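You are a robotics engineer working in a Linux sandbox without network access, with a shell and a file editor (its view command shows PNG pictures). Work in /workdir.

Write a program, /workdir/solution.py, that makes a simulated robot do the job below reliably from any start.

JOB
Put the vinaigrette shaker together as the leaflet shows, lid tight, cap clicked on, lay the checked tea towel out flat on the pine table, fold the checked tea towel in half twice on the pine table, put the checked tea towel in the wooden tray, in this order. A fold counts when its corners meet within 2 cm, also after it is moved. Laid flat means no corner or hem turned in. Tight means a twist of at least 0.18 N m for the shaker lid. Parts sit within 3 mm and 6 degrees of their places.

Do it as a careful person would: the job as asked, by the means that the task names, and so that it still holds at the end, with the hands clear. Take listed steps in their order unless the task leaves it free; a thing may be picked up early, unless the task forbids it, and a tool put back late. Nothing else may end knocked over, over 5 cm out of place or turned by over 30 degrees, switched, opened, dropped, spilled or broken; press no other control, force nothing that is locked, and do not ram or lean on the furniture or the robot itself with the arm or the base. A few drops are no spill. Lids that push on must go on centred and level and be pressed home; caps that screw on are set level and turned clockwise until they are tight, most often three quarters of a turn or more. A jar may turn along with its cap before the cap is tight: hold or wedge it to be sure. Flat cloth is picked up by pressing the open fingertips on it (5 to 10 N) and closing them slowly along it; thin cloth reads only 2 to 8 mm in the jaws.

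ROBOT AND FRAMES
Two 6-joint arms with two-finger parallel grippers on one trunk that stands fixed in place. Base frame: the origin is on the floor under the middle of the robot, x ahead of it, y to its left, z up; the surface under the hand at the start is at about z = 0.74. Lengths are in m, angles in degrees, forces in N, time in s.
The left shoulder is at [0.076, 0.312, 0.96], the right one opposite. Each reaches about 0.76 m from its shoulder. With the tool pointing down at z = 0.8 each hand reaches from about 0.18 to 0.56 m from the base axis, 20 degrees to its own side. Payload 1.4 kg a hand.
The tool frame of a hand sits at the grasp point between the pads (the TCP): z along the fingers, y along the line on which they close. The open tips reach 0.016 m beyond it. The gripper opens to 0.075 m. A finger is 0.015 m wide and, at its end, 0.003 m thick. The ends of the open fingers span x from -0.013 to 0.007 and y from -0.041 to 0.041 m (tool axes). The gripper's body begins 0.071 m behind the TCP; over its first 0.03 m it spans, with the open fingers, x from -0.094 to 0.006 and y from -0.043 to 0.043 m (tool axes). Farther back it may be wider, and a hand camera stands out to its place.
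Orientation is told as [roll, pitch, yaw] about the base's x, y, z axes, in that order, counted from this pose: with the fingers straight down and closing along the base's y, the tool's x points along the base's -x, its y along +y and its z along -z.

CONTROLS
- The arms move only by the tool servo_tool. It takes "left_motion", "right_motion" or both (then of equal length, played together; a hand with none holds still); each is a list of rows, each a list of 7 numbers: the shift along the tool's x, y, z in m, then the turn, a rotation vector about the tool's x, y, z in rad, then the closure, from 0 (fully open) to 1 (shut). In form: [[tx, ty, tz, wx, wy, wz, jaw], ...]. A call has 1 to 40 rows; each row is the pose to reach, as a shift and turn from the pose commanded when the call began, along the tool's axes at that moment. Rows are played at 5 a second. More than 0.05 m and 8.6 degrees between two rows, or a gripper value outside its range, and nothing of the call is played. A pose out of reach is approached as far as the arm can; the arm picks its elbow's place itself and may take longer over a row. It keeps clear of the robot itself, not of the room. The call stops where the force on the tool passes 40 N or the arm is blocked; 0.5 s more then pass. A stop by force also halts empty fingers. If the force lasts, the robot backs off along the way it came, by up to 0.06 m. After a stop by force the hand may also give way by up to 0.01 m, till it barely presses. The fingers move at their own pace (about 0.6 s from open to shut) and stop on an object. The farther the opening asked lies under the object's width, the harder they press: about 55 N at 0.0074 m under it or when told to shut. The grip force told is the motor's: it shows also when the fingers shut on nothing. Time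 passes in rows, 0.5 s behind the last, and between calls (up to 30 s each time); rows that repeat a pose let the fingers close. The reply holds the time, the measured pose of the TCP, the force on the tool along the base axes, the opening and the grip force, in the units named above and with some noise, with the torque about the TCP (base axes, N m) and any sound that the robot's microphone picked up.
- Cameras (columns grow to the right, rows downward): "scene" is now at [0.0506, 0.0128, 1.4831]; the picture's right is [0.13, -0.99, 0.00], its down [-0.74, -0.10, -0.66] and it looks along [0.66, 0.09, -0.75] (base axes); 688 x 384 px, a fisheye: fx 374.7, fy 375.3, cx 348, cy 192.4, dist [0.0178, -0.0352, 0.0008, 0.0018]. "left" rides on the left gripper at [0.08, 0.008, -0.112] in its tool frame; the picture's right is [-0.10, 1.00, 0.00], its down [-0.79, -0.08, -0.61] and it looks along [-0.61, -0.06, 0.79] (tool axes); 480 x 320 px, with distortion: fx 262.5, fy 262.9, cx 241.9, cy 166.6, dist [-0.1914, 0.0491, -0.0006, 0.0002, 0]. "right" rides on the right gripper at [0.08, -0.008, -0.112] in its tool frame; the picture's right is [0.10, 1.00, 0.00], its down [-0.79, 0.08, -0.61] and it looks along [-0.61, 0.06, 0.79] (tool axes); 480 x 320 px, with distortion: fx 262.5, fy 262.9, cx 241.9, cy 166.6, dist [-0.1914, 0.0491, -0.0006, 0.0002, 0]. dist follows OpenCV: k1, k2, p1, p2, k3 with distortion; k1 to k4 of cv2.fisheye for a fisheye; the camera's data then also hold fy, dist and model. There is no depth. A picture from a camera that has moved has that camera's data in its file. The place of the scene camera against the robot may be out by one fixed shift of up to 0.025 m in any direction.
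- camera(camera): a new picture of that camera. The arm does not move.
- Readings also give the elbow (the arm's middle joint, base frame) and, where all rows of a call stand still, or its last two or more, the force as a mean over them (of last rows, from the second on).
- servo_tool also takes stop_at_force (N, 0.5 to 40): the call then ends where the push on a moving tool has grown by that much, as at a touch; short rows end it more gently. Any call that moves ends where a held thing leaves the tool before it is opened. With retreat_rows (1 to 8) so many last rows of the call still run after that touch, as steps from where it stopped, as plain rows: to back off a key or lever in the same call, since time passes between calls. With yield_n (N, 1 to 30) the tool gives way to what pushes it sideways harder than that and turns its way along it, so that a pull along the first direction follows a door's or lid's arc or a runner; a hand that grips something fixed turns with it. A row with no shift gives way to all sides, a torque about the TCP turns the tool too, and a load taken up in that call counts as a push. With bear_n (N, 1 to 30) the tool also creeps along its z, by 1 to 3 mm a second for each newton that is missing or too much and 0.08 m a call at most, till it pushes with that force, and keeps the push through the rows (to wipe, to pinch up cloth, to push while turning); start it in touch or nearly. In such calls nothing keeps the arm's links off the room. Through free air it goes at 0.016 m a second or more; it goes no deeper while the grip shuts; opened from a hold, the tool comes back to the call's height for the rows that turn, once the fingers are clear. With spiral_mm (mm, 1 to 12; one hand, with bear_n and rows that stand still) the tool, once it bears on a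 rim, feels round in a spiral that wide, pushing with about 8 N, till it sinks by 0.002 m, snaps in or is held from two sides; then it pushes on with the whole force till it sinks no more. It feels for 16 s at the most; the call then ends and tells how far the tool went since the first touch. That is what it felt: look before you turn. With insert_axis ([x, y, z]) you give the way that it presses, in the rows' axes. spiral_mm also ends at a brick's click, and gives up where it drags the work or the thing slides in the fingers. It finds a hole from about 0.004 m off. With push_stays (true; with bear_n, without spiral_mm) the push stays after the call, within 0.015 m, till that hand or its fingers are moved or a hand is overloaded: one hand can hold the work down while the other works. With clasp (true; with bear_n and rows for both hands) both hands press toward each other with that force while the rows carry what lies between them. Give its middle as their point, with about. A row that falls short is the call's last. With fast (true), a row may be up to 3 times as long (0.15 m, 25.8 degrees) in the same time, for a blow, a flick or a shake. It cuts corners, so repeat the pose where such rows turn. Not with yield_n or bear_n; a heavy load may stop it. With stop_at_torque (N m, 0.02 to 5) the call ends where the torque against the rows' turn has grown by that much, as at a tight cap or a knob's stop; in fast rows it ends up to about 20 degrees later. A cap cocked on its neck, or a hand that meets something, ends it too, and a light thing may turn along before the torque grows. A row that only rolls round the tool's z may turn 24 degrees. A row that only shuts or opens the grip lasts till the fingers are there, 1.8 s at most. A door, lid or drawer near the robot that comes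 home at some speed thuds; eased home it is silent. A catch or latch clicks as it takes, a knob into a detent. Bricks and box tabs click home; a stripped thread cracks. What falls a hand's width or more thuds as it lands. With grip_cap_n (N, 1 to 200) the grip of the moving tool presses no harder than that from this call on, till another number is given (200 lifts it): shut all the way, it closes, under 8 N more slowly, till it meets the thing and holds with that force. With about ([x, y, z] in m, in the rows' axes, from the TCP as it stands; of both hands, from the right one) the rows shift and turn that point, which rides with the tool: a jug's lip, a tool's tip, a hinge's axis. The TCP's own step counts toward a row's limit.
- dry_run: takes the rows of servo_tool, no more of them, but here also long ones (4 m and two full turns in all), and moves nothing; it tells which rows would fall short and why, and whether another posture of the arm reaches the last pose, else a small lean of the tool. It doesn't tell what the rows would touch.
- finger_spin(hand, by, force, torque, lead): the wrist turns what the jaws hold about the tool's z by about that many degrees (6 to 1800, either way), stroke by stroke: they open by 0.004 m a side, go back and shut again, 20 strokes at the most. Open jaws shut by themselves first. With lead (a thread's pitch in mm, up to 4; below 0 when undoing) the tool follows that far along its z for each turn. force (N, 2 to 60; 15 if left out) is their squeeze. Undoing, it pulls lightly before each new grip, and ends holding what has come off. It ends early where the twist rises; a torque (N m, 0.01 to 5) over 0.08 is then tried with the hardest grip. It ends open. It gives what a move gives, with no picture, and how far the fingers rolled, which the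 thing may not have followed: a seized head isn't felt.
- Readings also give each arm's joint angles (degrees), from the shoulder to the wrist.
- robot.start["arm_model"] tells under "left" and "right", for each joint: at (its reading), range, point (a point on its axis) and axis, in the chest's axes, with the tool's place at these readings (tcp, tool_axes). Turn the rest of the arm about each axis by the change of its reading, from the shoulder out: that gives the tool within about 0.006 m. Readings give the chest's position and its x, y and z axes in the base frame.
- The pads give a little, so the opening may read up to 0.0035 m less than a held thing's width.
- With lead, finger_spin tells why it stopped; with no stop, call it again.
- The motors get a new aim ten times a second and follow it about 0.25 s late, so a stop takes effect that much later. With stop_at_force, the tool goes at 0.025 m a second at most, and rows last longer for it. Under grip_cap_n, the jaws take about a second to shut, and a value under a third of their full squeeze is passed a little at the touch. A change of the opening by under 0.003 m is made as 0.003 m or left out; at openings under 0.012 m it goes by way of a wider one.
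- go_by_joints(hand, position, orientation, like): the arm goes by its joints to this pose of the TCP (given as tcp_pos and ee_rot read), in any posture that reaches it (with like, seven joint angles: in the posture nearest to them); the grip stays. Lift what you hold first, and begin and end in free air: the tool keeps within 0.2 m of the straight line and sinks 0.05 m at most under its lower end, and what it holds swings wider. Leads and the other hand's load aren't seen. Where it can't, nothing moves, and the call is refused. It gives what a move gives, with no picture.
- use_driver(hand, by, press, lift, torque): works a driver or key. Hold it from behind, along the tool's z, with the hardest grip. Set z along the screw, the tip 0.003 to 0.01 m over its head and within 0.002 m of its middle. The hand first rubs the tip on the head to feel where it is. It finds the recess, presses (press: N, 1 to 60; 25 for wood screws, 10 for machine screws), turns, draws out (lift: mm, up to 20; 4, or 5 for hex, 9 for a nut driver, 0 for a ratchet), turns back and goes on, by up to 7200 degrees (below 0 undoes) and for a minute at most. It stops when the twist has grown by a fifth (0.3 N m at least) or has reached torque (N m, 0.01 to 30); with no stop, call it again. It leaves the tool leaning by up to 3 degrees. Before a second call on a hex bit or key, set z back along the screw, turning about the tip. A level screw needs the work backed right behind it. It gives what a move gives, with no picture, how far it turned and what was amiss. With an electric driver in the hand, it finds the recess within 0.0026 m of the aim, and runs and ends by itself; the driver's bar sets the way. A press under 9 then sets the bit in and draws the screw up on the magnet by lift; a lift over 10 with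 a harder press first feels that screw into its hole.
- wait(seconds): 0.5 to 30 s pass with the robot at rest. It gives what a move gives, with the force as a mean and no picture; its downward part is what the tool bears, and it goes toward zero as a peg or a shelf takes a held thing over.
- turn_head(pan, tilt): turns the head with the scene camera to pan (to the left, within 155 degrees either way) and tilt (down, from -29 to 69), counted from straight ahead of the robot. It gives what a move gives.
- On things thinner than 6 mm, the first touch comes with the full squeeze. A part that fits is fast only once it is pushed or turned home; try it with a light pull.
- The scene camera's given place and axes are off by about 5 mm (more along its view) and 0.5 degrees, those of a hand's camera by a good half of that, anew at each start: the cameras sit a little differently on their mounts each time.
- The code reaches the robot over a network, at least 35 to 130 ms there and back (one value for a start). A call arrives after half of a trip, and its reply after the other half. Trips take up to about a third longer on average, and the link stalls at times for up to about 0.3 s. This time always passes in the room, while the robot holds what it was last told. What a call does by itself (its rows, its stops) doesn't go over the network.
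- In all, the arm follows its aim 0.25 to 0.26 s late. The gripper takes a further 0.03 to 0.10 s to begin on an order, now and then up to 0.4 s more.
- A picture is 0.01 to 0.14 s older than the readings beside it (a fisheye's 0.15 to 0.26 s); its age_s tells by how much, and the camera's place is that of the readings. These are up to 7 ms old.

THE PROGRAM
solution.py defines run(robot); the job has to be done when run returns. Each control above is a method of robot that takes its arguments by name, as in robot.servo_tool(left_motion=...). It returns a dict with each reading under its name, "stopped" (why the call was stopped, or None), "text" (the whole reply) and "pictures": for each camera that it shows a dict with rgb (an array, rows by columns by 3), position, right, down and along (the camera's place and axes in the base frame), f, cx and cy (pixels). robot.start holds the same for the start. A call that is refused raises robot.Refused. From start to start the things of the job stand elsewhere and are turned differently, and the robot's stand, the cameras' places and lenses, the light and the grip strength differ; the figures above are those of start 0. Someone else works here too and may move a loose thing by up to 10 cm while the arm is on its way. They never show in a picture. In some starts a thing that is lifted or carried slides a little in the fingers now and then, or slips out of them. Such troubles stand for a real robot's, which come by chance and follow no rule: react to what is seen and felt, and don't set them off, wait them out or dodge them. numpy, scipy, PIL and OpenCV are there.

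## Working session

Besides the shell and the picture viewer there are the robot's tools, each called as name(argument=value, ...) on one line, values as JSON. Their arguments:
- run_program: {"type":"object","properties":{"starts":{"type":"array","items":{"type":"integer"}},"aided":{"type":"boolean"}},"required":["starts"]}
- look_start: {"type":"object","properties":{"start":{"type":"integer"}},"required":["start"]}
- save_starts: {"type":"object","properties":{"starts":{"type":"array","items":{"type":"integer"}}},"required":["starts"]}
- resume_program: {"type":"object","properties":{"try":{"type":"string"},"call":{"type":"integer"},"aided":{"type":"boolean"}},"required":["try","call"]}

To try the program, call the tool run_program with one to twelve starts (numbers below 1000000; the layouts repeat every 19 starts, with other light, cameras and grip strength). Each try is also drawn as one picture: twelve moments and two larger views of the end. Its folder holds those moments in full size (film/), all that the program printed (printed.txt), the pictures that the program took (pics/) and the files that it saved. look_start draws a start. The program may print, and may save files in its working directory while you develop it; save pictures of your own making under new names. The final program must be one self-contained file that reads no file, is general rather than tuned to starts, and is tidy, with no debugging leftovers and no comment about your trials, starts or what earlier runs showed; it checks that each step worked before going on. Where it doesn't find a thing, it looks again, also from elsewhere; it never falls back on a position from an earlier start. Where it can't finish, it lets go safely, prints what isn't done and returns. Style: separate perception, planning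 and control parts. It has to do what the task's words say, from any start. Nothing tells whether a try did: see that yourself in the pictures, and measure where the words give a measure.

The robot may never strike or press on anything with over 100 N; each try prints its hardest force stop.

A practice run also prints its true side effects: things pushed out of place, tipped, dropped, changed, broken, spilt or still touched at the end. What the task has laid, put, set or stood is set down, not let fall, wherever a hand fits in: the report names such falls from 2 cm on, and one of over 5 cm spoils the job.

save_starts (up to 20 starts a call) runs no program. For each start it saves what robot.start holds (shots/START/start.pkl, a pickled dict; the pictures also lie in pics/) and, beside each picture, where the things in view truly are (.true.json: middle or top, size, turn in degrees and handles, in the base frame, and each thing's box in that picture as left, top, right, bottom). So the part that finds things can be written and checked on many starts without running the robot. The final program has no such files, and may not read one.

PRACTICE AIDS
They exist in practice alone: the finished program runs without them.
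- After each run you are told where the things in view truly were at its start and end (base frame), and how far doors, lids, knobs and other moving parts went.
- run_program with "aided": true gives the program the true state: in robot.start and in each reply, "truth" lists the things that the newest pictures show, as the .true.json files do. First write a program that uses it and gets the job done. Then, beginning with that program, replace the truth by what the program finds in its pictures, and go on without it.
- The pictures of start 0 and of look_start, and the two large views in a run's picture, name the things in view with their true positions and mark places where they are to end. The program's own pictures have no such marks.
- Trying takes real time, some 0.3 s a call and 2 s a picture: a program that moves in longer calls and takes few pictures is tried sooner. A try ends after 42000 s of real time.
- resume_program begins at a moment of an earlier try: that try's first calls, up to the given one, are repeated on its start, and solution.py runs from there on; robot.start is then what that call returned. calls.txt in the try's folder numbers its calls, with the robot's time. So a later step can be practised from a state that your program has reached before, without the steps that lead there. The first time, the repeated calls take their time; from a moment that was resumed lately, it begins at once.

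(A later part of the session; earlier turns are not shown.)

```bash
cd /workdir/dev; ls; cat y7.py; wc -l src/*
```

```text
a.py
a1.py
a2.py
a3.py
a4.py
a5.py
a6.py
a7.py
a8.py
a9.py
b.py
b2.py
b3.py
b4.py
base0.py
base1.py
base2.py
build.py
c1.py
c2.py
c3.py
c4.py
c5.py
c6.py
cam.py
corners.pkl
d1.py
d2.py
d3.py
d4.py
d5.py
d6.py
d7.py
d8.py
d9.py
data.py
dbg.py
dry.pkl
dry.py
e1.py
e2.py
e3.py
e4.py
e5.py
e6.py
e7.py
e8.py
ed.py
env.py
err.pkl
err_005_start17.pkl
err_005_start3.pkl
f1.py
f2.py
f3.py
fake.py
fk.py
fk2.py
g1.py
g2.py
h1.py
h2.py
kin.py
layouts.pkl
mk.sh
mont.py
o1.py
o2.py
o3.py
ortho.py
overviews.pkl
p.py
p0.py
p1.py
p10.py
p11.py
p12.py
p2.py
p3.py
p4.py
p5.py
p6.py
p7.py
p8.py
p9.py
pairs.pkl
q1.py
q2.py
q3.py
q4.py
q5.py
q6.py
r1.py
r2.py
replay.py
s1.py
s2.py
src
src_bak_038
src_bak_064
src_bak_074
src_bak_101
src_bak_101b
src_bak_103
src_bak_104
src_bak_107
src_bak_108
src_bak_109
t.sh
t1.py
t2.py
t3.py
t4.py
t5.py
t6.py
t7.py
t8.py
t9.py
tr.sh
uvs.py
v1.py
v2.py
v3.py
v4.py
v5.py
v6.py
v7.py
v8.py
v9.py
w1.py
w2.py
w3.py
x1.py
x10.py
x11.py
x12.py
x13.py
x14.py
x15.py
x2.py
x3.py
x4.py
x5.py
x6.py
x7.py
x8.py
x9.py
xd.py
xf.py
xg.py
xh.py
xi.py
xj.py
xk.py
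xl.py
xm.py
xn.py
xo.py
xp.py
xs.py
xt.py
xu.py
xv.py
y0.py
y1.py
y2.py
y3.py
y4.py
y5.py
y6.py
y7.py
z.py
z2.py
zz.sh
RNG=np.random.default_rng(1)
def pick(*a): return a[RNG.integers(len(a))]
ORD=[np.arange(4)]
def order():
    a=C(); ORD[0]=np.argsort((a[:,0]>a[:,0].mean())*2+(a[:,1]<a[:,1].mean()))
def rel(way):
    c=C()[ORD[0]]; return np.c_[c@np.array([heading(way),heading(way+90)]).T,c[:,2]-TABLE]
def terse(*a): return str(a).replace(',','').replace("'",'')[1:-1]
def one(way=80):
    c=rel(way); return terse(mm((c[0]-c[1])[:2]),mm((c[2]-c[3])[:2]),'z',mm(c[:,2]))
def two(way=-35):
    c=rel(way)[[1,0,2,3]]; return terse(mm((c[1:]-c[0])[:,:2]),'z',mm(c[:,2]),'max',mm(norm(c[:,None]-c).max()))
C0=[None,0]
def st(job,word,look=True):
    if look: job.rig.look(job.rig.right)
    d=(rel(C0[1])-C0[0])[[1,0,3,2]]*np.c_[[1,1,-1,-1],np.ones((4,2))]; R=job.rig.right
    trace(word,terse(mm(R.opening),mm(job.rig.left.opening),round(R.force[2]),'u',mm(d[:,0]),'v',mm(d[:,1]),'slip',mm(d[::2,0]-d[1::2,0])),level=0)
def W(job,arch=0.034,shift=(-0.012,-0.004),depth=0.022,height=0.021,lean=45):
    rig=job.rig; L,R=rig.arms; S=Sheet(job.survey(),0); a=C(); ORD[0]=np.lexsort((a[:,2],a[:,0]>a[:,0].mean())); C0[:]=rel(S.yaw),S.yaw; at=[]
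    def pinch(inwards,sags):
        at.append(fingertips(R)); job.work_jaws({a:a.target for a in rig.arms},arch,rows=4); st(job,'arch')
        job.work_jaws({L:L.target},0,rows=2); rig.straight({L:L.pose.raised(0.006)},pace=0.01); job.grips[L]=Grip(station_of(L),inwards[L],sags[L])
        rig.straight({R:R.pose.raised(0.008)},pace=0.006,hold=0); rig.straight({R:R.target.raised(0.04)},pace=0.012,gap=0.06); st(job,'free'); at.append(sags[R])
    job.pinch=pinch; job.RIDGE_GAP,job.RIDGE_FORCE=0.074,10; drop,crease,way=job.take_again(S,0.025,13,shift); del job.pinch
    v=heading(S.yaw+90); sag=at[1]-0.003; point=at_height(at[0]+v*(depth-0.025),TABLE+height+sag); axes=tool_axes(S.yaw,lean,S.yaw+90); pose=Pose(point-axes@TIPS,axes)
    trace('gap',mm(arm_gap(rig.arms,{R:pose})),R.margin(pose),mm(job.room.clearance(pose,0.04)),mm(sag),level=0)
    back=pose.shifted(-0.035*axes[:,2]); rig.straight({R:back.raised(0.015)},gap=0.04,hold=0); rig.straight({R:back}); rig.settle({R:back},within=0.0015,tries=3,way=axes[:,2]); rig.look(R)
    rig.straight({R:pose},pace=0.008); rig.look(R); rig.grip([R],0,rows=5,hold=3); job.grips[R]=Grip(station_of(R),S.yaw+90,sag); st(job,'taken'); rig.look()
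    job.lift_doubled(0.09,2); st(job,0.09); rig.look()
    if abs(rel(C0[1])-C0[0])[:,0].min()<0.03 or R.opening<0.0003: raise Trouble('lost')
    return drop+0.018,vec(0.46,-0.03),-15
def lay(job,drop,crease,way,pull=2):
    span=job.lift_doubled(drop+0.045,pull); job.rig.look(job.rig.right)
    job.lay_doubled(span,drop,crease,way,pull,20,0.04,0.015,0.012); trace('lay',two(way),level=0); job.rig.look(job.rig.right)
def out(job,way):
    rig=job.rig; L,R=rig.arms; rig.relax(L,R); job.grips.pop(R); job.work_jaws({R:R.target.raised(0.004)},0.014,3)
    rig.straight({R:R.target.shifted(heading(way-90)*0.04+UP*0.006)},pace=0.006); rig.look(R); trace('out',two(way),level=0)
    job.release(L,R); park(rig); S=Sheet(job.survey(),way); trace('fold2',mm(S.size),two(way),level=0); mark('fold2',job); return S
   216 src/10_geometry.py
   257 src/20_view.py
   104 src/22_calibration.py
    70 src/23_layout.py
   401 src/24_parts.py
   234 src/26_cloth.py
   340 src/30_planning.py
   284 src/32_cloth_planning.py
   275 src/40_control.py
    37 src/50_job.py
   359 src/52_shaker.py
   508 src/60_towel.py
  3085 total
```

resume_program(try="109_start159", call=269, aided=true)

```text
start 159: the program ran to its end; ended at 796 s after 51 calls; force stops 0; side effects: none; picture: runs/121_start159/film.png
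truly, at the start (base frame, m): vinaigrette shaker middle [0.412, 0.199, 0.807], turned 68.0 degrees; strainer insert middle [0.397, 0.331, 0.754], turned -109.0 degrees; shaker lid middle [0.308, 0.271, 0.766], turned 86.0 degrees; spout cap middle [0.28, 0.192, 0.753], turned -58.0 degrees; checked tea towel middle [0.34, -0.112, 0.767], its own corners [[0.363, -0.172, 0.741], [0.219, -0.064, 0.741], [0.258, -0.163, 0.745], [0.501, -0.062, 0.741]], 16% lying open; pine table top [0.535, -0.1, 0.74], turned -90.0 degrees; linen tray top [0.331, -0.417, 0.745], turned -102.0 degrees; prep board middle [0.312, 0.282, 0.743], turned -100.0 degrees; wooden tray middle [0.331, -0.417, 0.755], turned -102.0 degrees
truly, at the end (base frame, m): vinaigrette shaker middle [0.346, 0.449, 0.8], turned 108.0 degrees; strainer insert middle [0.397, 0.331, 0.754], turned -109.0 degrees; shaker lid middle [0.315, 0.288, 0.766], turned 83.0 degrees; spout cap middle [0.295, 0.13, 0.749], turned 10.0 degrees; checked tea towel middle [0.406, -0.007, 0.746], its own corners [[0.3, -0.121, 0.744], [0.305, -0.116, 0.741], [0.282, -0.073, 0.741], [0.299, -0.086, 0.742]], 27% lying open; pine table top [0.535, -0.1, 0.74], turned -90.0 degrees; linen tray top [0.331, -0.417, 0.745], turned -102.0 degrees; wooden tray middle [0.331, -0.417, 0.755], turned -102.0 degrees; prep board middle [0.312, 0.282, 0.743], turned -100.0 degrees
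[283] arch 34 33 10 u [19 20 21 21] v [1 0 -2 -2] slip [-1 0]
[288] free 60 3 -2 u [19 20 21 21] v [7 5 5 5] slip [-1 0]
[288] gap 125 43.85 13 0
[298] taken 2 3 1 u [17 19 24 22] v [9 6 4 5] slip [-2 2]
[302] 0.09 2 3 -2 u [48 53 51 50] v [15 14 25 26] slip [-5 1]
[310] lay [[4 6] [-30 42] [-10 34]] z [4 1 1 2] max 51
[315] out [[4 6] [-30 42] [-10 34]] z [4 1 1 2] max 51
[320] fold2 [190, 258] [[4 6] [-30 42] [-10 34]] z [4 1 1 2] max 51
real 300 calls 320
```

```bash
cd /workdir/dev; python3 p.py 121 4 0.8 2 0; ls ../runs/121_start159/pics | head -50
```

```text
18
314_scene.json
314_scene.png
315_scene.json
315_scene.png
317_right.json
317_right.png
318_left.json
318_left.png
328_right.json
328_right.png
333_right.json
333_right.png
340_right.json
340_right.png
342_right.json
342_right.png
344_right.json
344_right.png
345_scene.json
345_scene.png
348_right.json
348_right.png
349_scene.json
349_scene.png
352_right.json
352_right.png
354_scene.json
354_scene.png
356_scene.json
356_scene.png
357_right.json
357_right.png
361_right.json
361_right.png
366_scene.json
366_scene.png
```

View /workdir/view/a.png

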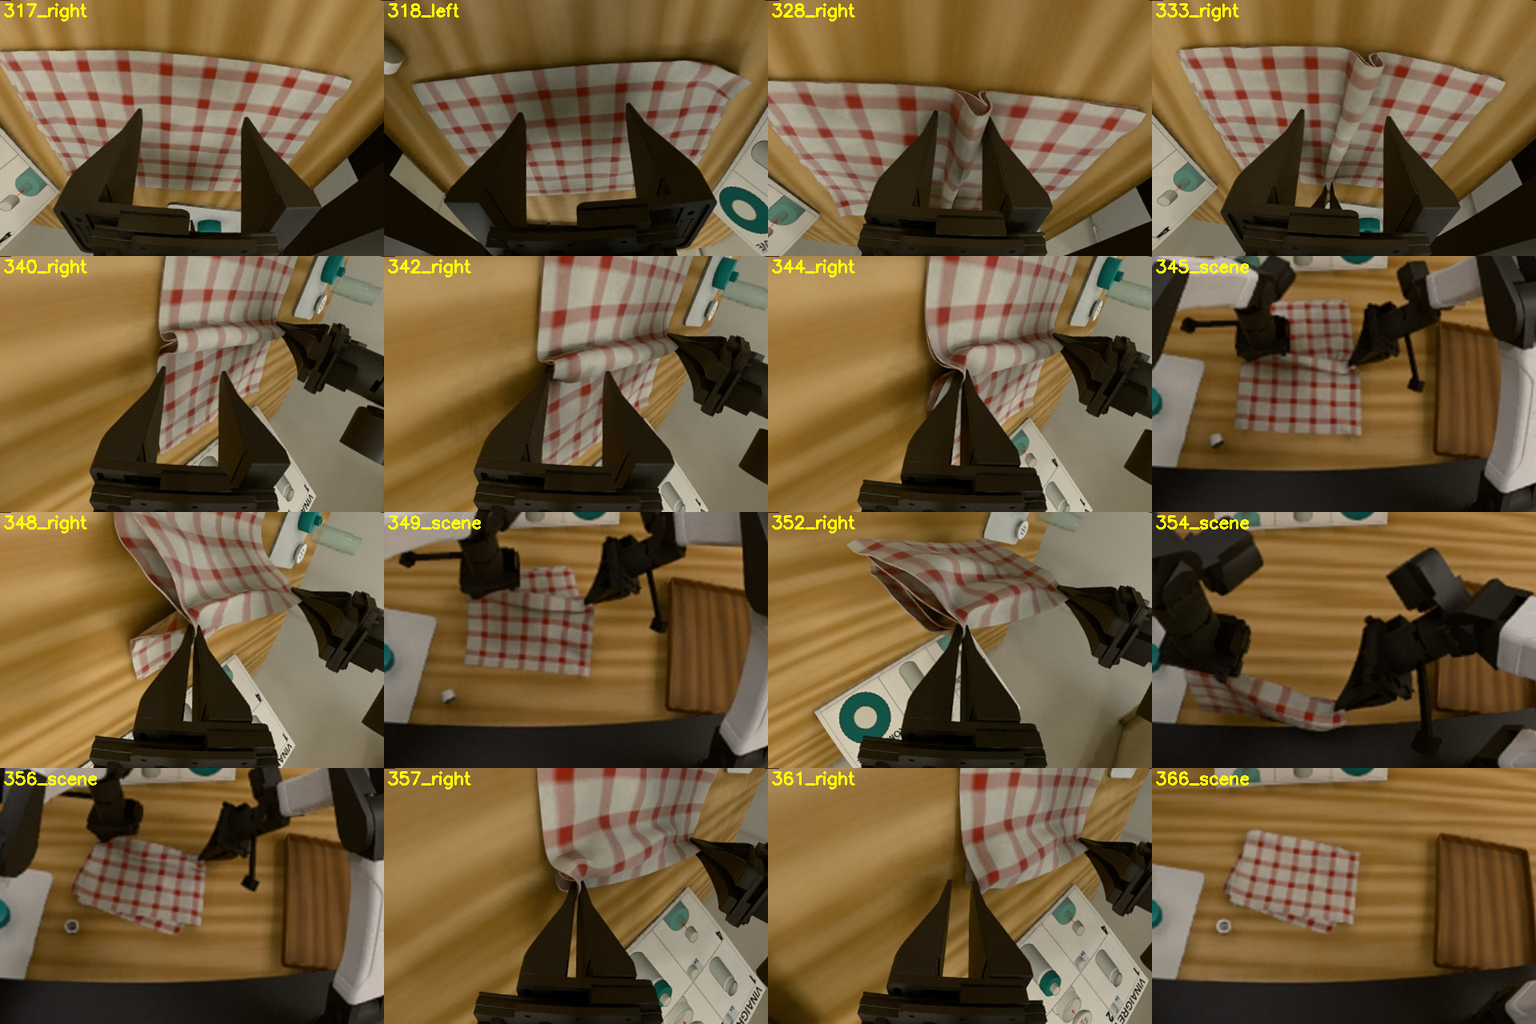

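```bash
cd /workdir/dev; cat src/60_towel.py
```

```text
def fingertips(arm):
    return arm.pose.to_base(TIPS)


class ClothHandler:
    """Pinches, carries and lets go of cloth."""

    EMPTY = 0.0003
    RIDGE_GAP, RIDGE_FORCE = 0.056, 9

    def __init__(self, rig, layout, parts):
        self.rig, self.layout = rig, layout
        self.room = Room(layout, parts, heap=False)
        self.grips = {}

    def survey(self):
        return Cloth(self.rig.look(), self.layout)

    def glance(self, arm, point):
        return Cloth(self.rig.look(arm), self.layout, patch(point))

    def close_look(self, point, way=-UP):
        """The cloth about a point, seen by the nearer hand that can get there."""
        for arm in sorted(self.rig.arms, key=lambda arm: norm(point - arm.chain.base)):
            if pose := plan_view(self.rig.arms, arm, point, self.room, way):
                self.rig.travel(arm, pose, 0.87, hold=3, gap=WIDEST)
                keep("close", point, way, arm.name)  #DBG
                return self.glance(arm, point)
        raise Trouble("no hand gets a close view of the towel")

    def hover(self, poses):
        """Brings the open hands over {arm: Pose}, to where their cameras have a good view."""
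        self.rig.follow({arm: [overhead(arm, pose.shifted(vec(0, 0.06 * arm.side, 0))), overhead(arm, pose, pose.p[2] + 0.065)]
                         for arm, pose in poses.items()}, hold=3, gap=WIDEST, grip_cap_n=200)

    def press(self, poses, force):
        """Sets the fingertips down at {arm: Pose}. Returns how far over these they came to rest."""
        pushes, low = dict.fromkeys(poses, 0.0), {arm: pose.raised(0.004) for arm, pose in poses.items()}
        self.rig.straight(low, pace=0.006, free=False)
        for _ in range(7):
            light = [arm for arm in poses if arm.force[2] < force - 2]
            if not light:
                break
            for arm in light:
                pushes[arm] += min(force - arm.force[2], 4 if arm.force[2] < 3 else 7)
            self.rig.follow({arm: [low[arm]] for arm in light}, least=2, push={arm: -UP * pushes[arm] for arm in light}, free=False)
        trace("pressed", [(mm(a.pose.p - p.p), round(a.force[2], 1)) for a, p in poses.items()])  #DBG
        return {arm: arm.pose.p[2] - pose.p[2] for arm, pose in poses.items()}

    def press_on(self, poses, gap, force, within=0.0025):
        """The same for open hands that hover, and are first brought to within so much of their places."""
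        high = {arm: pose.raised(0.02) for arm, pose in poses.items()}
        self.rig.straight(high, pace=0.015, gap=gap)
        self.rig.settle(high, within=within, tries=4)
        return self.press(poses, force)

    def level(self, arms, gap):
        """Tips the pressing hands till both fingers of each bear."""
        bounds, last = {arm: [-math.inf, math.inf] for arm in arms}, dict.fromkeys(arms, 0)
        log = {arm: [] for arm in arms}  #DBG
        for _ in range(9):
            goals = {}
            for arm in arms:
                axes, roll = arm.pose.R, math.degrees(arm.pose.R[2, 1])
                lever = (arm.torque - np.cross(axes @ TIPS, arm.force)) @ unit(np.cross(axes[:, 1], UP)) / max(arm.force[2], 3)
                log[arm].append(mm(lever))  #DBG
                if abs(lever) > 0.22 * gap:
                    way, bounds[arm][int(lever < 0)] = np.sign(lever), roll
                    step = np.clip((bounds[arm][int(lever > 0)] - roll) * way / 2, 0.2, 0.8 * min(2 * abs(lever) / gap, 1) ** 2 + 0.1)
                    goals[arm], last[arm] = rolled(arm.target, way * (step + 0.3 * (way != last[arm]))), way
            if not goals:
                break
            self.rig.nudge(goals)
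        trace("level", list(log.values()))  #DBG

    def work_jaws(self, goals, gap, rows):
        """Opens or shuts the fingers on cloth while the hands go to {arm: Pose}.

        Cloth that gives in the jaws ends a call as if it had been dropped, so the call is taken up again.
        """
        push, before = {arm: arm.load for arm in goals}, {arm: (arm.goal, arm.course, arm.load) for arm in goals}
        for _ in range(4):
            with contextlib.suppress(Dropped):
                return self.rig.follow({arm: [pose] for arm, pose in goals.items()}, gap=gap, push=push, least=rows, hold=3, free=False)
            for arm in goals:
                arm.gap, (arm.goal, arm.course, arm.load), rows = arm.opening, before[arm], 2
            with contextlib.suppress(Dropped):
                self.rig.play({arm: [Step(arm.goal, arm.gap, arm.load)] for arm in goals}, free=False)

    def pinch(self, inwards, sags, advance=0.0):
        """Shuts the pressing fingers along the cloth and lifts them clear.

        {arm: bearing} leads into the cloth; the hands may advance that way as they shut.
        """
        self.work_jaws({arm: arm.target.shifted(heading(inward) * advance) for arm, inward in inwards.items()}, 0, rows=3)
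        self.rig.straight({arm: arm.pose.raised(0.006) for arm in inwards}, pace=0.01)
        self.grips.update({arm: Grip(station_of(arm), inward, sags[arm]) for arm, inward in inwards.items()})
        trace("pinched", [(a.name, a.opening, round(yaw_of(a.pose)), round(angle_between(a.pose.R[:, 2], -UP)), towel_held(a)) for a in inwards])  #DBG
        self.check_grips()

    def take_ridges(self, sheet, ridges):
        """Pinches {arm: Ridge}, after a close look at each place."""
        gap, inwards = self.RIDGE_GAP, {arm: sheet.yaw + ridge.inward for arm, ridge in ridges.items()}
        points = {arm: sheet.at(*ridge.spot) + heading(inwards[arm]) * ridge.inset for arm, ridge in ridges.items()}
        poses = {arm: plan_ridge(arm, points[arm], inwards[arm], self.room, gap, ridge.pitch, ridge.leeway)
                 for arm, ridge in ridges.items()}
        if None in poses.values():
            raise Trouble("the towel's edge is out of reach")
        for holder, (arm, pose) in itertools.product(self.grips, poses.items()):
            self.rig.straight({holder: giving_way(self.rig.arms, holder, arm, [pose, overhead(arm, pose, pose.p[2] + 0.065)])}, pace=0.012)
        self.hover(poses)
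        for arm, ridge in ridges.items():
            cloth, inward = self.glance(arm, points[arm]), heading(inwards[arm])
            seen = sheet.seen_again(ridge.spot, cloth)
            beyond = None if seen is None else cloth.edge_offset(seen, heading(inwards[arm] + 90), -inward, (-0.02, 0.02), 0.03)
            trace("ridge", arm.name, None if seen is None else mm(seen - sheet.at(*ridge.spot)), beyond and mm(beyond))  #DBG
            if seen is None:
                raise Trouble("the towel is not where it was")
            poses[arm] = poses[arm].shifted(seen + inward * (ridge.inset - (beyond or 0)) - points[arm])
        sags = self.press_on(poses, gap, self.RIDGE_FORCE, 0.0015)
        self.level(poses, gap)
        self.pinch(inwards, sags)

    def smooth_out(self, goals, gap):
        """Opens the pressing fingers while the hands go to {arm: Pose}, which flattens the ridges that they had pinched up."""
        self.work_jaws(goals, gap, rows=8)
        self.rig.relax(*goals)
        self.release(*goals, gap=gap)

    def pat(self, corners, puller=None):
        """Turns {arm: Corner} down. The fingers stay off the cloth on their way, as they would drag it along.

        A `puller` then draws its corner outward while the other hand keeps pressing.
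        """
        strokes = {arm: stroke for arm, corner in corners.items() if (stroke := plan_stroke(self.rig.arms, arm, corner, self.room, 0.008))}
        if not strokes:
            return
        self.rig.follow({arm: [overhead(arm, stroke[0], 0.86), stroke[0].raised(0.025)] for arm, stroke in strokes.items()}, gap=0.008)
        sags = self.press({arm: stroke[0] for arm, stroke in strokes.items()}, 5)
        self.rig.follow({arm: [pose.raised(max(sags[arm], -0.002)) for pose in stroke[1:-1]] for arm, stroke in strokes.items()}, pace=0.008)
        self.press({arm: stroke[-1] for arm, stroke in strokes.items()}, 7)
        if puller and len(strokes) > 1:
            routes = {arm: [arm.target.shifted(-0.02 * corners[arm].inward * (arm is puller))] for arm in strokes}
            if puller.margin(routes[puller][0]) > 1:
                self.rig.follow(routes, pace=0.004, push={arm: arm.load for arm in strokes}, free=False)
                trace("pulled", [(mm(a.pose.p - a.target.p), a.force) for a in strokes])  #DBG
                self.rig.relax(*strokes)
        self.rig.straight({arm: arm.target.raised(0.02) for arm in strokes}, pace=0.012, hold=0)
        self.rig.straight({arm: overhead(arm, stroke[0], 0.86) for arm, stroke in strokes.items()}, hold=0)
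        trace("patted", [arm.name for arm in strokes])  #DBG

    def check_grips(self):
        for arm in self.grips:
            if arm.opening < self.EMPTY:
                raise Dropped(f"the {arm.name} hand has no hold on the towel")

    def carry(self, ways, pace=0.025, **options):
        """Takes the fingertips together along {arm: [Station]}, and goes on if the cloth only gave in the jaws."""
        routes = plan_carry(self.rig.arms, ways)
        trace("carry", round(min(arm_gap(self.rig.arms, dict(zip(routes, ps))) for ps in zip(*routes.values())), 3), [(max(round(angle_between(p.R[:, 2], -UP)) for p in r), round(angle_between(r[-1].R[:, 2], -UP)), round(yaw_of(r[-1])), round(1000 * norm(r[-1].to_base(TIPS) - ways[a][-1].point))) for a, r in routes.items()])  #DBG
        for _ in range(3):
            with contextlib.suppress(Dropped):
                self.rig.follow(routes, pace=pace, **options)
                break
            self.check_grips()
            reached = np.argmin(sum(norm(np.array([pose.p for pose in route]) - arm.pose.p) for arm, route in routes.items()))
            routes = {arm: route[reached:] for arm, route in routes.items()}
        self.check_grips()

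    def release(self, *arms, gap=0.045):
        """Opens the fingers and takes them up over everything."""
        for arm in arms:
            self.grips.pop(arm, None)
        self.work_jaws({arm: arm.target for arm in arms}, gap, rows=5)
        self.rig.straight({arm: overhead(arm, arm.target, arm.target.p[2] + 0.05) for arm in arms}, pace=0.012, hold=0)
        self.rig.straight({arm: overhead(arm, arm.target.shifted(vec(0, 0.04 * arm.side, 0))) for arm in arms}, hold=0)

    def put_down(self, *arms):
        """Lowers what the hands hold onto whatever lies under them and lets go."""
        heights = ndimage.maximum_filter(self.layout.heights * ~self.layout.leaflet, 19)
        stations = {arm: station_of(arm) for arm in arms}
        for station in stations.values():
            station.point[2] = TABLE + 0.018 + self.layout.at(station.point[None], heights)[0]
        self.rig.follow(plan_carry(self.rig.arms, {arm: [station] for arm, station in stations.items()}), pace=0.02)
        self.release(*arms)

    def free_hands(self):
        """Sets the towel down in the middle of the bare pine, if it is held, and parks the hands."""
        self.grips = {arm: grip for arm, grip in self.grips.items() if arm.opening >= self.EMPTY}
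        with contextlib.suppress(Trouble):
            if idle := [arm for arm in self.rig.arms if arm not in self.grips]:
                self.release(*idle)
                park(self.rig, *idle)
            if self.grips:
                self.carry(plan_setting_down(self.layout, {arm: station_of(arm) for arm in self.grips}))
                self.put_down(*self.grips)
        if self.grips:
            self.release(*self.grips)
        park(self.rig)


class Spreader(ClothHandler):
    """Opens the towel out and lays it flat, with a long hem toward the robot.

    `side` tells in which direction the hands go as they lay cloth down, or which long hem is meant.
    """

    AWAY, BACK = 1, -1
    INSET, PULL = 0.02, 3
    HELD_INSET, GATHERED = 0.032, 0.046

    def __init__(self, rig, layout, parts):
        super().__init__(rig, layout, parts)
        self.place = plan_spread(layout)
        self.depths = 0.195, self.place.centre[0] + room_beyond(layout, self.place)

    @staticmethod
    def gap_for(corner):
        return 0.042 if corner.sound else 0.052

    def corner_pose(self, arm, corner, facing, inset=INSET):
        """The pose astride a corner, as near to its tip as the hand can get; or None."""
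        poses = (plan_pinch(self.rig.arms, arm, corner.tip + corner.inward * (inset + deeper), astride(corner, facing),
                            self.room, self.gap_for(corner)) for deeper in (0, 0.012, 0.025))
        return next(filter(None, poses), None)

    def take_corners(self, corners, facing, inset=INSET):
        """Pinches {arm: Corner}, after a close look at each. A hand that misses tries again, farther in."""
        poses = {arm: self.corner_pose(arm, corner, facing, inset) for arm, corner in corners.items()}
        if None in poses.values():
            raise Trouble("a corner of the towel is out of reach")
        self.hover(poses)
        for arm, corner in corners.items():
            cloth = self.glance(arm, corner.tip)
            seen = cloth.corner_near(corner, 0.025) or cloth.corner_toward(-corner.inward, corner.tip, 0.07)
            trace("corner", arm.name, round(corner.angle), corner.sound, seen and (round(seen.angle), mm(seen.tip - corner.tip), near_truth(seen.tip)))  #DBG
            if seen is None:
                raise Trouble("the towel is not where it was")
            corners = {**corners, arm: replace(corner, tip=seen.tip, inward=seen.inward if seen.angle < 110 else corner.inward)}
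            poses[arm] = self.corner_pose(arm, corners[arm], facing, inset) or poses[arm]
        gap = max(map(self.gap_for, corners.values()))
        sags = self.press_on(poses, gap, 8)
        self.level([arm for arm in corners if corners[arm].sound], gap)
        try:
            self.pinch({arm: bearing(corner.inward) for arm, corner in corners.items()}, sags)
        except Dropped:
            if inset > self.INSET + 0.012:
                raise
            missed = {arm: corner for arm, corner in corners.items() if arm.opening < self.EMPTY}
            self.release(*missed)
            self.take_corners(missed, facing, inset + 0.007)

    def span(self):
        return norm(fingertips(self.rig.left) - fingertips(self.rig.right))

    def station(self, arm, along, height, span, trailing):
        """A hand's station over the towel's place. Its corner points at the other's, and `trailing` degrees away from the robot."""
        station = self.grips[arm].station(self.place.at(along, arm.side * span / 2, TABLE + height), self.place.yaw - arm.side * (90 - trailing))
        return Station(vec(np.clip(station.point[0], *self.depths), station.point[1:]), np.clip(station.yaw, -95, 95), UPRIGHT)

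    def pull(self, force):
        return {arm: heading(self.place.yaw + 90 * arm.side) * force for arm in self.rig.arms}

    def abreast(self, stations, span, trailing, pull=0, **options):
< truncated lines 267-269 >
...ush=self.pull(pull), **options)

    def stretch(self, station, trailing):
        """Lifts the towel and moves the hands apart till it holds them back. Returns its length between them."""
        span = self.span() - 0.015
        self.carry({arm: [replace(station_of(arm), point=at_height(fingertips(arm), max(fingertips(arm)[2], TABLE + 0.12)))]
                    for arm in self.rig.arms}, hold=0)
        for wanted in np.arange(span, 0.68, 0.02):
            self.abreast([station], wanted, trailing, free=wanted == span)
            tension = -np.mean([arm.force @ way for arm, way in self.pull(1).items()])
            if tension > self.PULL and wanted > span:
                trace("stretched", span, wanted, self.span(), tension, towel_truth(self.rig.look() and None))  #DBG
                return self.span() - 0.001 * (tension - self.PULL)
        raise Dropped("the towel does not come taut between the hands")

    def trail(self):
        """Hangs the towel from the right hand and trails it over the table. Returns its lowest corner."""
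        right, y, lower = self.rig.right, min(self.place.centre[1] + 0.17, 0.07), 0
        start = station_of(right)
        self.carry({right: [replace(start, point=at_height(start.point, 0.9) + vec(0.2 * (0.4 - start.point[0]), 0, 0))]}, hold=0)
        for last in (False, False, True):
            self.carry({right: [Station(vec(0.42, y - 0.06, 1.12), 20, UPRIGHT), Station(vec(0.4, y, 1.37 - lower), 30, UPRIGHT)]}, hold=6)
            self.carry({right: [Station(vec(0.4, y - aside, z - lower), yaw, UPRIGHT)
                                for aside, z, yaw in ((0.1, 1.31, 0), (0.3, 1.17, -40), (0.52, 1.0, -70))]})
            tip = self.survey().corner_toward(heading(90))
            trace("trailed", tip and (tip.tip, round(tip.angle), near_truth(tip.tip)))  #DBG
            if tip is None:
                raise Dropped("the towel does not trail on the table")
            if (last or tip.angle < 115) and self.corner_pose(self.rig.left, tip, False):
                return tip
            lower = np.clip(lower + 0.9 * (y - 0.2 - tip.tip[1]), 0, 0.14)
        raise Trouble("the towel's lowest corner is out of reach")

    def show(self, side):
        """Lays out the towel, which hangs doubled between the hands, so that the corner of one half shows."""
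        way = [(side * along - 0.008, height) for along, height in ((-0.165, 0.35), (-0.02, 0.225), (0.06, 0.16), (0.133, 0.08))]
        self.abreast(way, self.stretch(way[0], 0) - 0.004, 0, 1)
        cloth = self.survey()
        trace("shown", side, [(round(c.angle), c.sound, mm(norm(c.tip - fingertips(self.rig.right))), near_truth(c.tip, 0.03)) for c in cloth.corners if c.tip[0] * side < 0.4 * side])  #DBG
        return cloth

    def open_out(self, cloth, *hints):
        """From any heap: hangs the towel by a corner and takes the lowest one too, so that a third one shows.

        If the two are opposite corners, one hand changes over to the third and the towel is laid out.
        """
        (left, right), upper = self.rig.arms, 0
        first = next((corner for corner in [*hints, *first_corners(cloth)] if self.corner_pose(right, corner, False)), None)
        if first is None:
            raise Trouble("the towel is out of reach")
        self.take_corners({right: first}, False if first.sound else None)
        self.take_corners({left: self.trail()}, False)
        for side in (self.AWAY, self.BACK):
            cloth, held = self.show(side), {arm: fingertips(arm) for arm in self.rig.arms}
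            if self.span() < 0.5:
                break
            upper = upper_half(cloth, *held.values()) if side == self.AWAY else -upper
            if third := third_corner(cloth, held, upper):
                self.put_down(third[0])
                self.take_corners(dict([third]), side == self.BACK)
                return self.lay_out(-side, 0.02)
        self.put_down(left, right)

    def hem(self, cloth, side, blunt=False):
        """The corners, by hand, at the ends of a long hem; None unless both are sound, or may be `blunt`."""
        ways = {arm: heading(self.place.yaw + arm.side * (90 - 45 * side)) for arm in self.rig.arms}
        corners = {arm: cloth.corner_toward(way) for arm, way in ways.items()}
        if not all(corner and (corner.sound or blunt) for corner in corners.values()) or len(cloth.top.points) < (75 if blunt else 35):
            return None
        corners = {arm: corner if corner.sound else replace(corner, inward=-ways[arm]) for arm, corner in corners.items()}
        length = norm(np.subtract(*(cloth.top.spot(corner.tip) for corner in corners.values())))
        across = corners[self.rig.left].tip - corners[self.rig.right].tip
        trace("hem", side, blunt, mm(length), mm(norm(across)), round(bearing(across)), [(round(c.angle), near_truth(c.tip)) for c in corners.values()])  #DBG
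        return corners if (10.5 if blunt else 11.8) * CHECK < length < 13.2 * CHECK and abs(bearing(across) - 90) < 30 else None

    def lay_out(self, side, doubt=0.008):
        """Hangs the towel from the held corners and lays it out.

        The hands part as they open, so that no finger pushes slack into a hem. Beside the board they stay in the air.
        """
        arms, trailing, drop = self.rig.arms, -45 * side, self.place.size[0] - self.HELD_INSET
        *way, end = [(side * (drop - self.place.size[0] / 2 + ahead), height) for ahead, height in laying(drop, 0.03, doubt)]
        span = self.stretch((way[0][0] + 0.05 * side, drop + 0.02), trailing)
        self.abreast(way[:1], span, trailing, self.PULL, hold=5)
        spy("hang")  #DBG
        ends = {arm: self.station(arm, *end, span, trailing) for arm in arms}
        parting = {arm: heading(self.place.yaw + arm.side * (90 + trailing))
                   * np.clip(self.layout.tray.distance(ends[arm].point) - 0.035, 0, self.GATHERED / 2) for arm in arms}
        pressing = [arm for arm in arms if self.layout.board.distance(ends[arm].point) > 0.05]
        for arm in arms:
            ends[arm].point[2] += 0 if arm in pressing else BOARD_HEIGHT + 0.002
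            ends[arm] = plan_landing(arms, arm, ends[arm], parting[arm], self.room)
        self.carry({arm: [replace(self.station(arm, *station, span, trailing), lean=ends[arm].lean) for station in way[1:]] + [ends[arm]]
                    for arm in arms}, 0.016, push=self.pull(self.PULL))
        spy("landed")  #DBG
        if pressing:
            self.press({arm: arm.target.raised(-end[1]) for arm in pressing}, 7)
        self.smooth_out({arm: arm.target.shifted(parting[arm]) for arm in arms}, self.GATHERED)

    def lay_again(self, cloth, side):
        """Takes a long hem, by choice the one on this side, and lays the towel out anew. Returns which, or 0 if none shows."""
        for blunt, each in itertools.product((False, True), (side, -side)):
            if corners := self.hem(cloth, each, blunt):
                self.take_corners(corners, each == self.AWAY)
                trace("pass", each, "blunt" if blunt else "astride")  #DBG
                self.lay_out(each)
                return each
        return 0

    def smooth(self, sheet):
        """Turns the corners down and draws each diagonal taut."""
        for far, near in itertools.permutations(self.rig.arms):
            self.pat({near: sheet.corner(self.BACK, near.side), far: sheet.corner(self.AWAY, far.side)}, far)

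    def open_sheet(self, cloth):
        """The towel as a Sheet if most of it lies open with a long hem toward the robot, or else None."""
        if len(cloth.top.points) < 60:
            return None
        sheet = Sheet(cloth, self.place.yaw)
        trace("flat?", len(sheet.weave.points), mm(sheet.size), mm(sheet.sides()), mm(sheet.raggedness()), [int(c.sound) for c in cloth.corners], round(sheet.yaw), mm(sheet.at(-sheet.size[0] / 2, 0)[0]), *sides())  #DBG
        return sheet if 0.28 < sheet.size[0] < 0.39 and sheet.size[1] > 0.42 and abs(sheet.yaw) < 25 else None

    def lies_well(self, sheet):
        """Whether the sheet has its full size and lies within reach for folding."""
        return ((sheet.size > (0.345, 0.485)).all() and (sheet.sides() > (0.335, 0.475)).all()
                and -0.012 < sheet.at(-sheet.size[0] / 2, 0)[0] - NEAREST_HEM < 0.03 and abs(sheet.yaw) < 12)

    def spread(self, *hints, rounds=40):
        """Lays the towel out till it lies flat, and returns it as a Sheet. `hints` are corners known to be its own."""
        side, passes, patted = self.BACK, 0, False
        for count in range(rounds):
            cloth = self.survey()
            trace("laid", count, towel_truth()); mark(f"laid{count}", self)  #DBG
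            sheet = self.open_sheet(cloth)
            ready = sheet is not None and self.lies_well(sheet)
            if ready and patted and sheet.raggedness() < 0.014:
                return sheet
            patted = ready and not patted
            try:
                if patted:
                    self.smooth(sheet)
                elif passes < 5 and (side := self.lay_again(cloth, -side)):
                    passes += 1
                else:
                    side, passes = self.BACK, 0
                    self.open_out(cloth, *hints * (count == 0))
                park(self.rig)
            except Trouble as trouble:
                print(f"While laying the towel out: {trouble}.")
                trace("TROUBLE", trouble)  #DBG
                side, passes = -side, passes + 1
                self.free_hands()
        raise Trouble("the towel does not come to lie flat")


class Folder(ClothHandler):
    """Halves the towel by lifting it along its middle, so that both halves hang, and laying it down again."""

    def lift_doubled(self, height, pull):
        """Lifts the held middle straight up. Returns its length between the hands."""
        starts = {arm: station_of(arm) for arm in self.rig.arms}
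        across = at_height(starts[self.rig.left].point - starts[self.rig.right].point, 0)
        for level, pace in ((0.03, 0.008), (height, 0.02)):
            self.carry({arm: [replace(start, point=at_height(start.point, TABLE + level + self.grips[arm].sag))]
                        for arm, start in starts.items()}, pace, hold=0, push={arm: unit(across) * arm.side * pull for arm in starts})
        return norm(across)

    def lay_doubled(self, span, drop, crease, way, pull, back, drag, doubt=0.02, floor=0.008, grip=0.4, again=False, first=0):
        """Lays both hanging halves out along `way`, with the crease ending at a place and the fingers pointing `back` degrees backward."""
        arms, along = self.rig.arms, heading(way)
        stations = laying(drop, drag, doubt, floor, grip)
        stations = [(-0.6 * drop, 0.6 * drop), (-drop, drop + 0.045)] * again + [(stations[0][0], drop + 0.045)] + stations[1:]
        leftward = way + 90 * np.sign(cross2(along, fingertips(self.rig.left) - fingertips(self.rig.right)))
        outward = {arm: heading(leftward) * arm.side for arm in arms}
        ways = {arm: [self.grips[arm].station(vec(crease, TABLE + height) + outward[arm] * span / 2 + along * ahead,
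                                              bearing(-outward[arm]), -along * np.interp(height, (0.02, 0.1), (back, first)))
                      for ahead, height in stations] for arm in arms}
        push = {arm: outward[arm] * pull for arm in arms}
        self.carry({arm: ways[arm][:1 + 2 * again] for arm in arms}, 0.02, hold=5, push=push)
        spy("hanging"); trace("hangs", *uv(way))  #DBG
        self.carry({arm: ways[arm][1 + 2 * again:] for arm in arms}, 0.012, push=push)
        spy("down"); trace("lies", *uv(way), [mm(a.pose.p - a.target.p) for a in arms])  #DBG

    def leave_crease(self, way, wipe):
        """Lets go of the crease and wipes it over."""
        arms = self.rig.arms
        self.rig.relax(*arms)
        if wipe:
            self.grips.clear()
            self.work_jaws({arm: arm.target for arm in arms}, 0.02, rows=4)
            self.carry({arm: [replace(station_of(arm), point=station_of(arm).point + heading(way) * wipe)] for arm in arms}, 0.012)
        self.release(*arms, gap=0.02 if wipe else 0.045)
        park(self.rig)

    def take_across(self, sheet):
        for arm in self.rig.arms:
            self.take_ridges(sheet, {arm: Ridge(sheet.size / 2 * (-arm.side, 0), 90 - 90 * arm.side)})
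        mark("held1", self)  #DBG
        return sheet.half(1) - 0.022, vec(0.41, min(lane(self.layout)[1] - 0.06, 0.06)), 80

    def take_again(self, sheet, inset=0.02, pitch=10, shift=(0, 0)):
        self.take_ridges(sheet, {self.rig.right: Ridge(vec(shift[0], -sheet.size[1] / 2), 90, inset, pitch, 6),
                                 self.rig.left: Ridge(vec(shift[1], sheet.size[1] / 2), -90, 0.016, 10)})
        mark("held2", self)  #DBG
        return sheet.half(0) - 0.028, vec(0.47, np.clip(np.mean(lane(self.layout)) - 0.05, -0.18, -0.06)), -35


class Stower(ClothHandler):
    """Moves the folded towel into the tray without letting it hang."""

    def turn_to_tray(self, sheet):
        """Presses on the towel and slides it to lie beside the tray, square to it. The sheet's axis runs to its crease."""
        right, tray = self.rig.right, self.layout.tray
        start, end = sheet.at(0, 0), tray.at(0, TRAY_SIZE[1] / 2 + 0.06 + sheet.half(0))
        turn = wrap(tray.yaw - 90 - sheet.yaw)
        poses = [tips_at(start + (end - start) * share, tool_axes(sheet.yaw + 90 + turn * share)) for share in np.linspace(0, 1, 9)]
        self.hover({right: poses[0]})
        sag = self.press_on({right: poses[0]}, WIDEST, 6, 0.005)[right]
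        self.level([right], WIDEST)
        tilt = poses[0].R.T @ right.target.R
        self.rig.follow({right: [Pose(pose.p + UP * sag, pose.R @ tilt) for pose in poses[1:]]}, pace=0.012, push={right: -UP * 6})
        trace("slid", right.force)  #DBG
        self.rig.relax(right)
        self.release(right, gap=WIDEST)
        park(self.rig, right)

    def draw_in(self, sheet, lift=0.05, inset=0.018, flatten=True):
        """Takes the towel by the middle of its crease and draws it low over the tray's wall."""
        right, tray, wall = self.rig.right, self.layout.tray, TRAY_SIZE[1] / 2
        self.take_ridges(sheet, {right: Ridge(sheet.size / 2 * (1, 0), 180, inset, 10)})
        spy("pinched", right); trace("pinch3", *uv(sheet.yaw))  #DBG
        way = [(wall + 0.04, 0.7 * lift), (wall, lift), (0.05, lift), (0, 0.8 * lift), (inset + 0.014 - wall, 0.018)]
        self.carry({right: [self.grips[right].station(tray.at(0.005, across, TABLE + height), tray.yaw + 90) for across, height in way]}, 0.012)
        spy("in"); trace("in", *uv(sheet.yaw))  #DBG
        if flatten:
            self.press({right: right.target.raised(-0.01)}, 7)
            self.smooth_out({right: right.target}, self.RIDGE_GAP)
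        else:
            self.release(right)
        park(self.rig, right)
```

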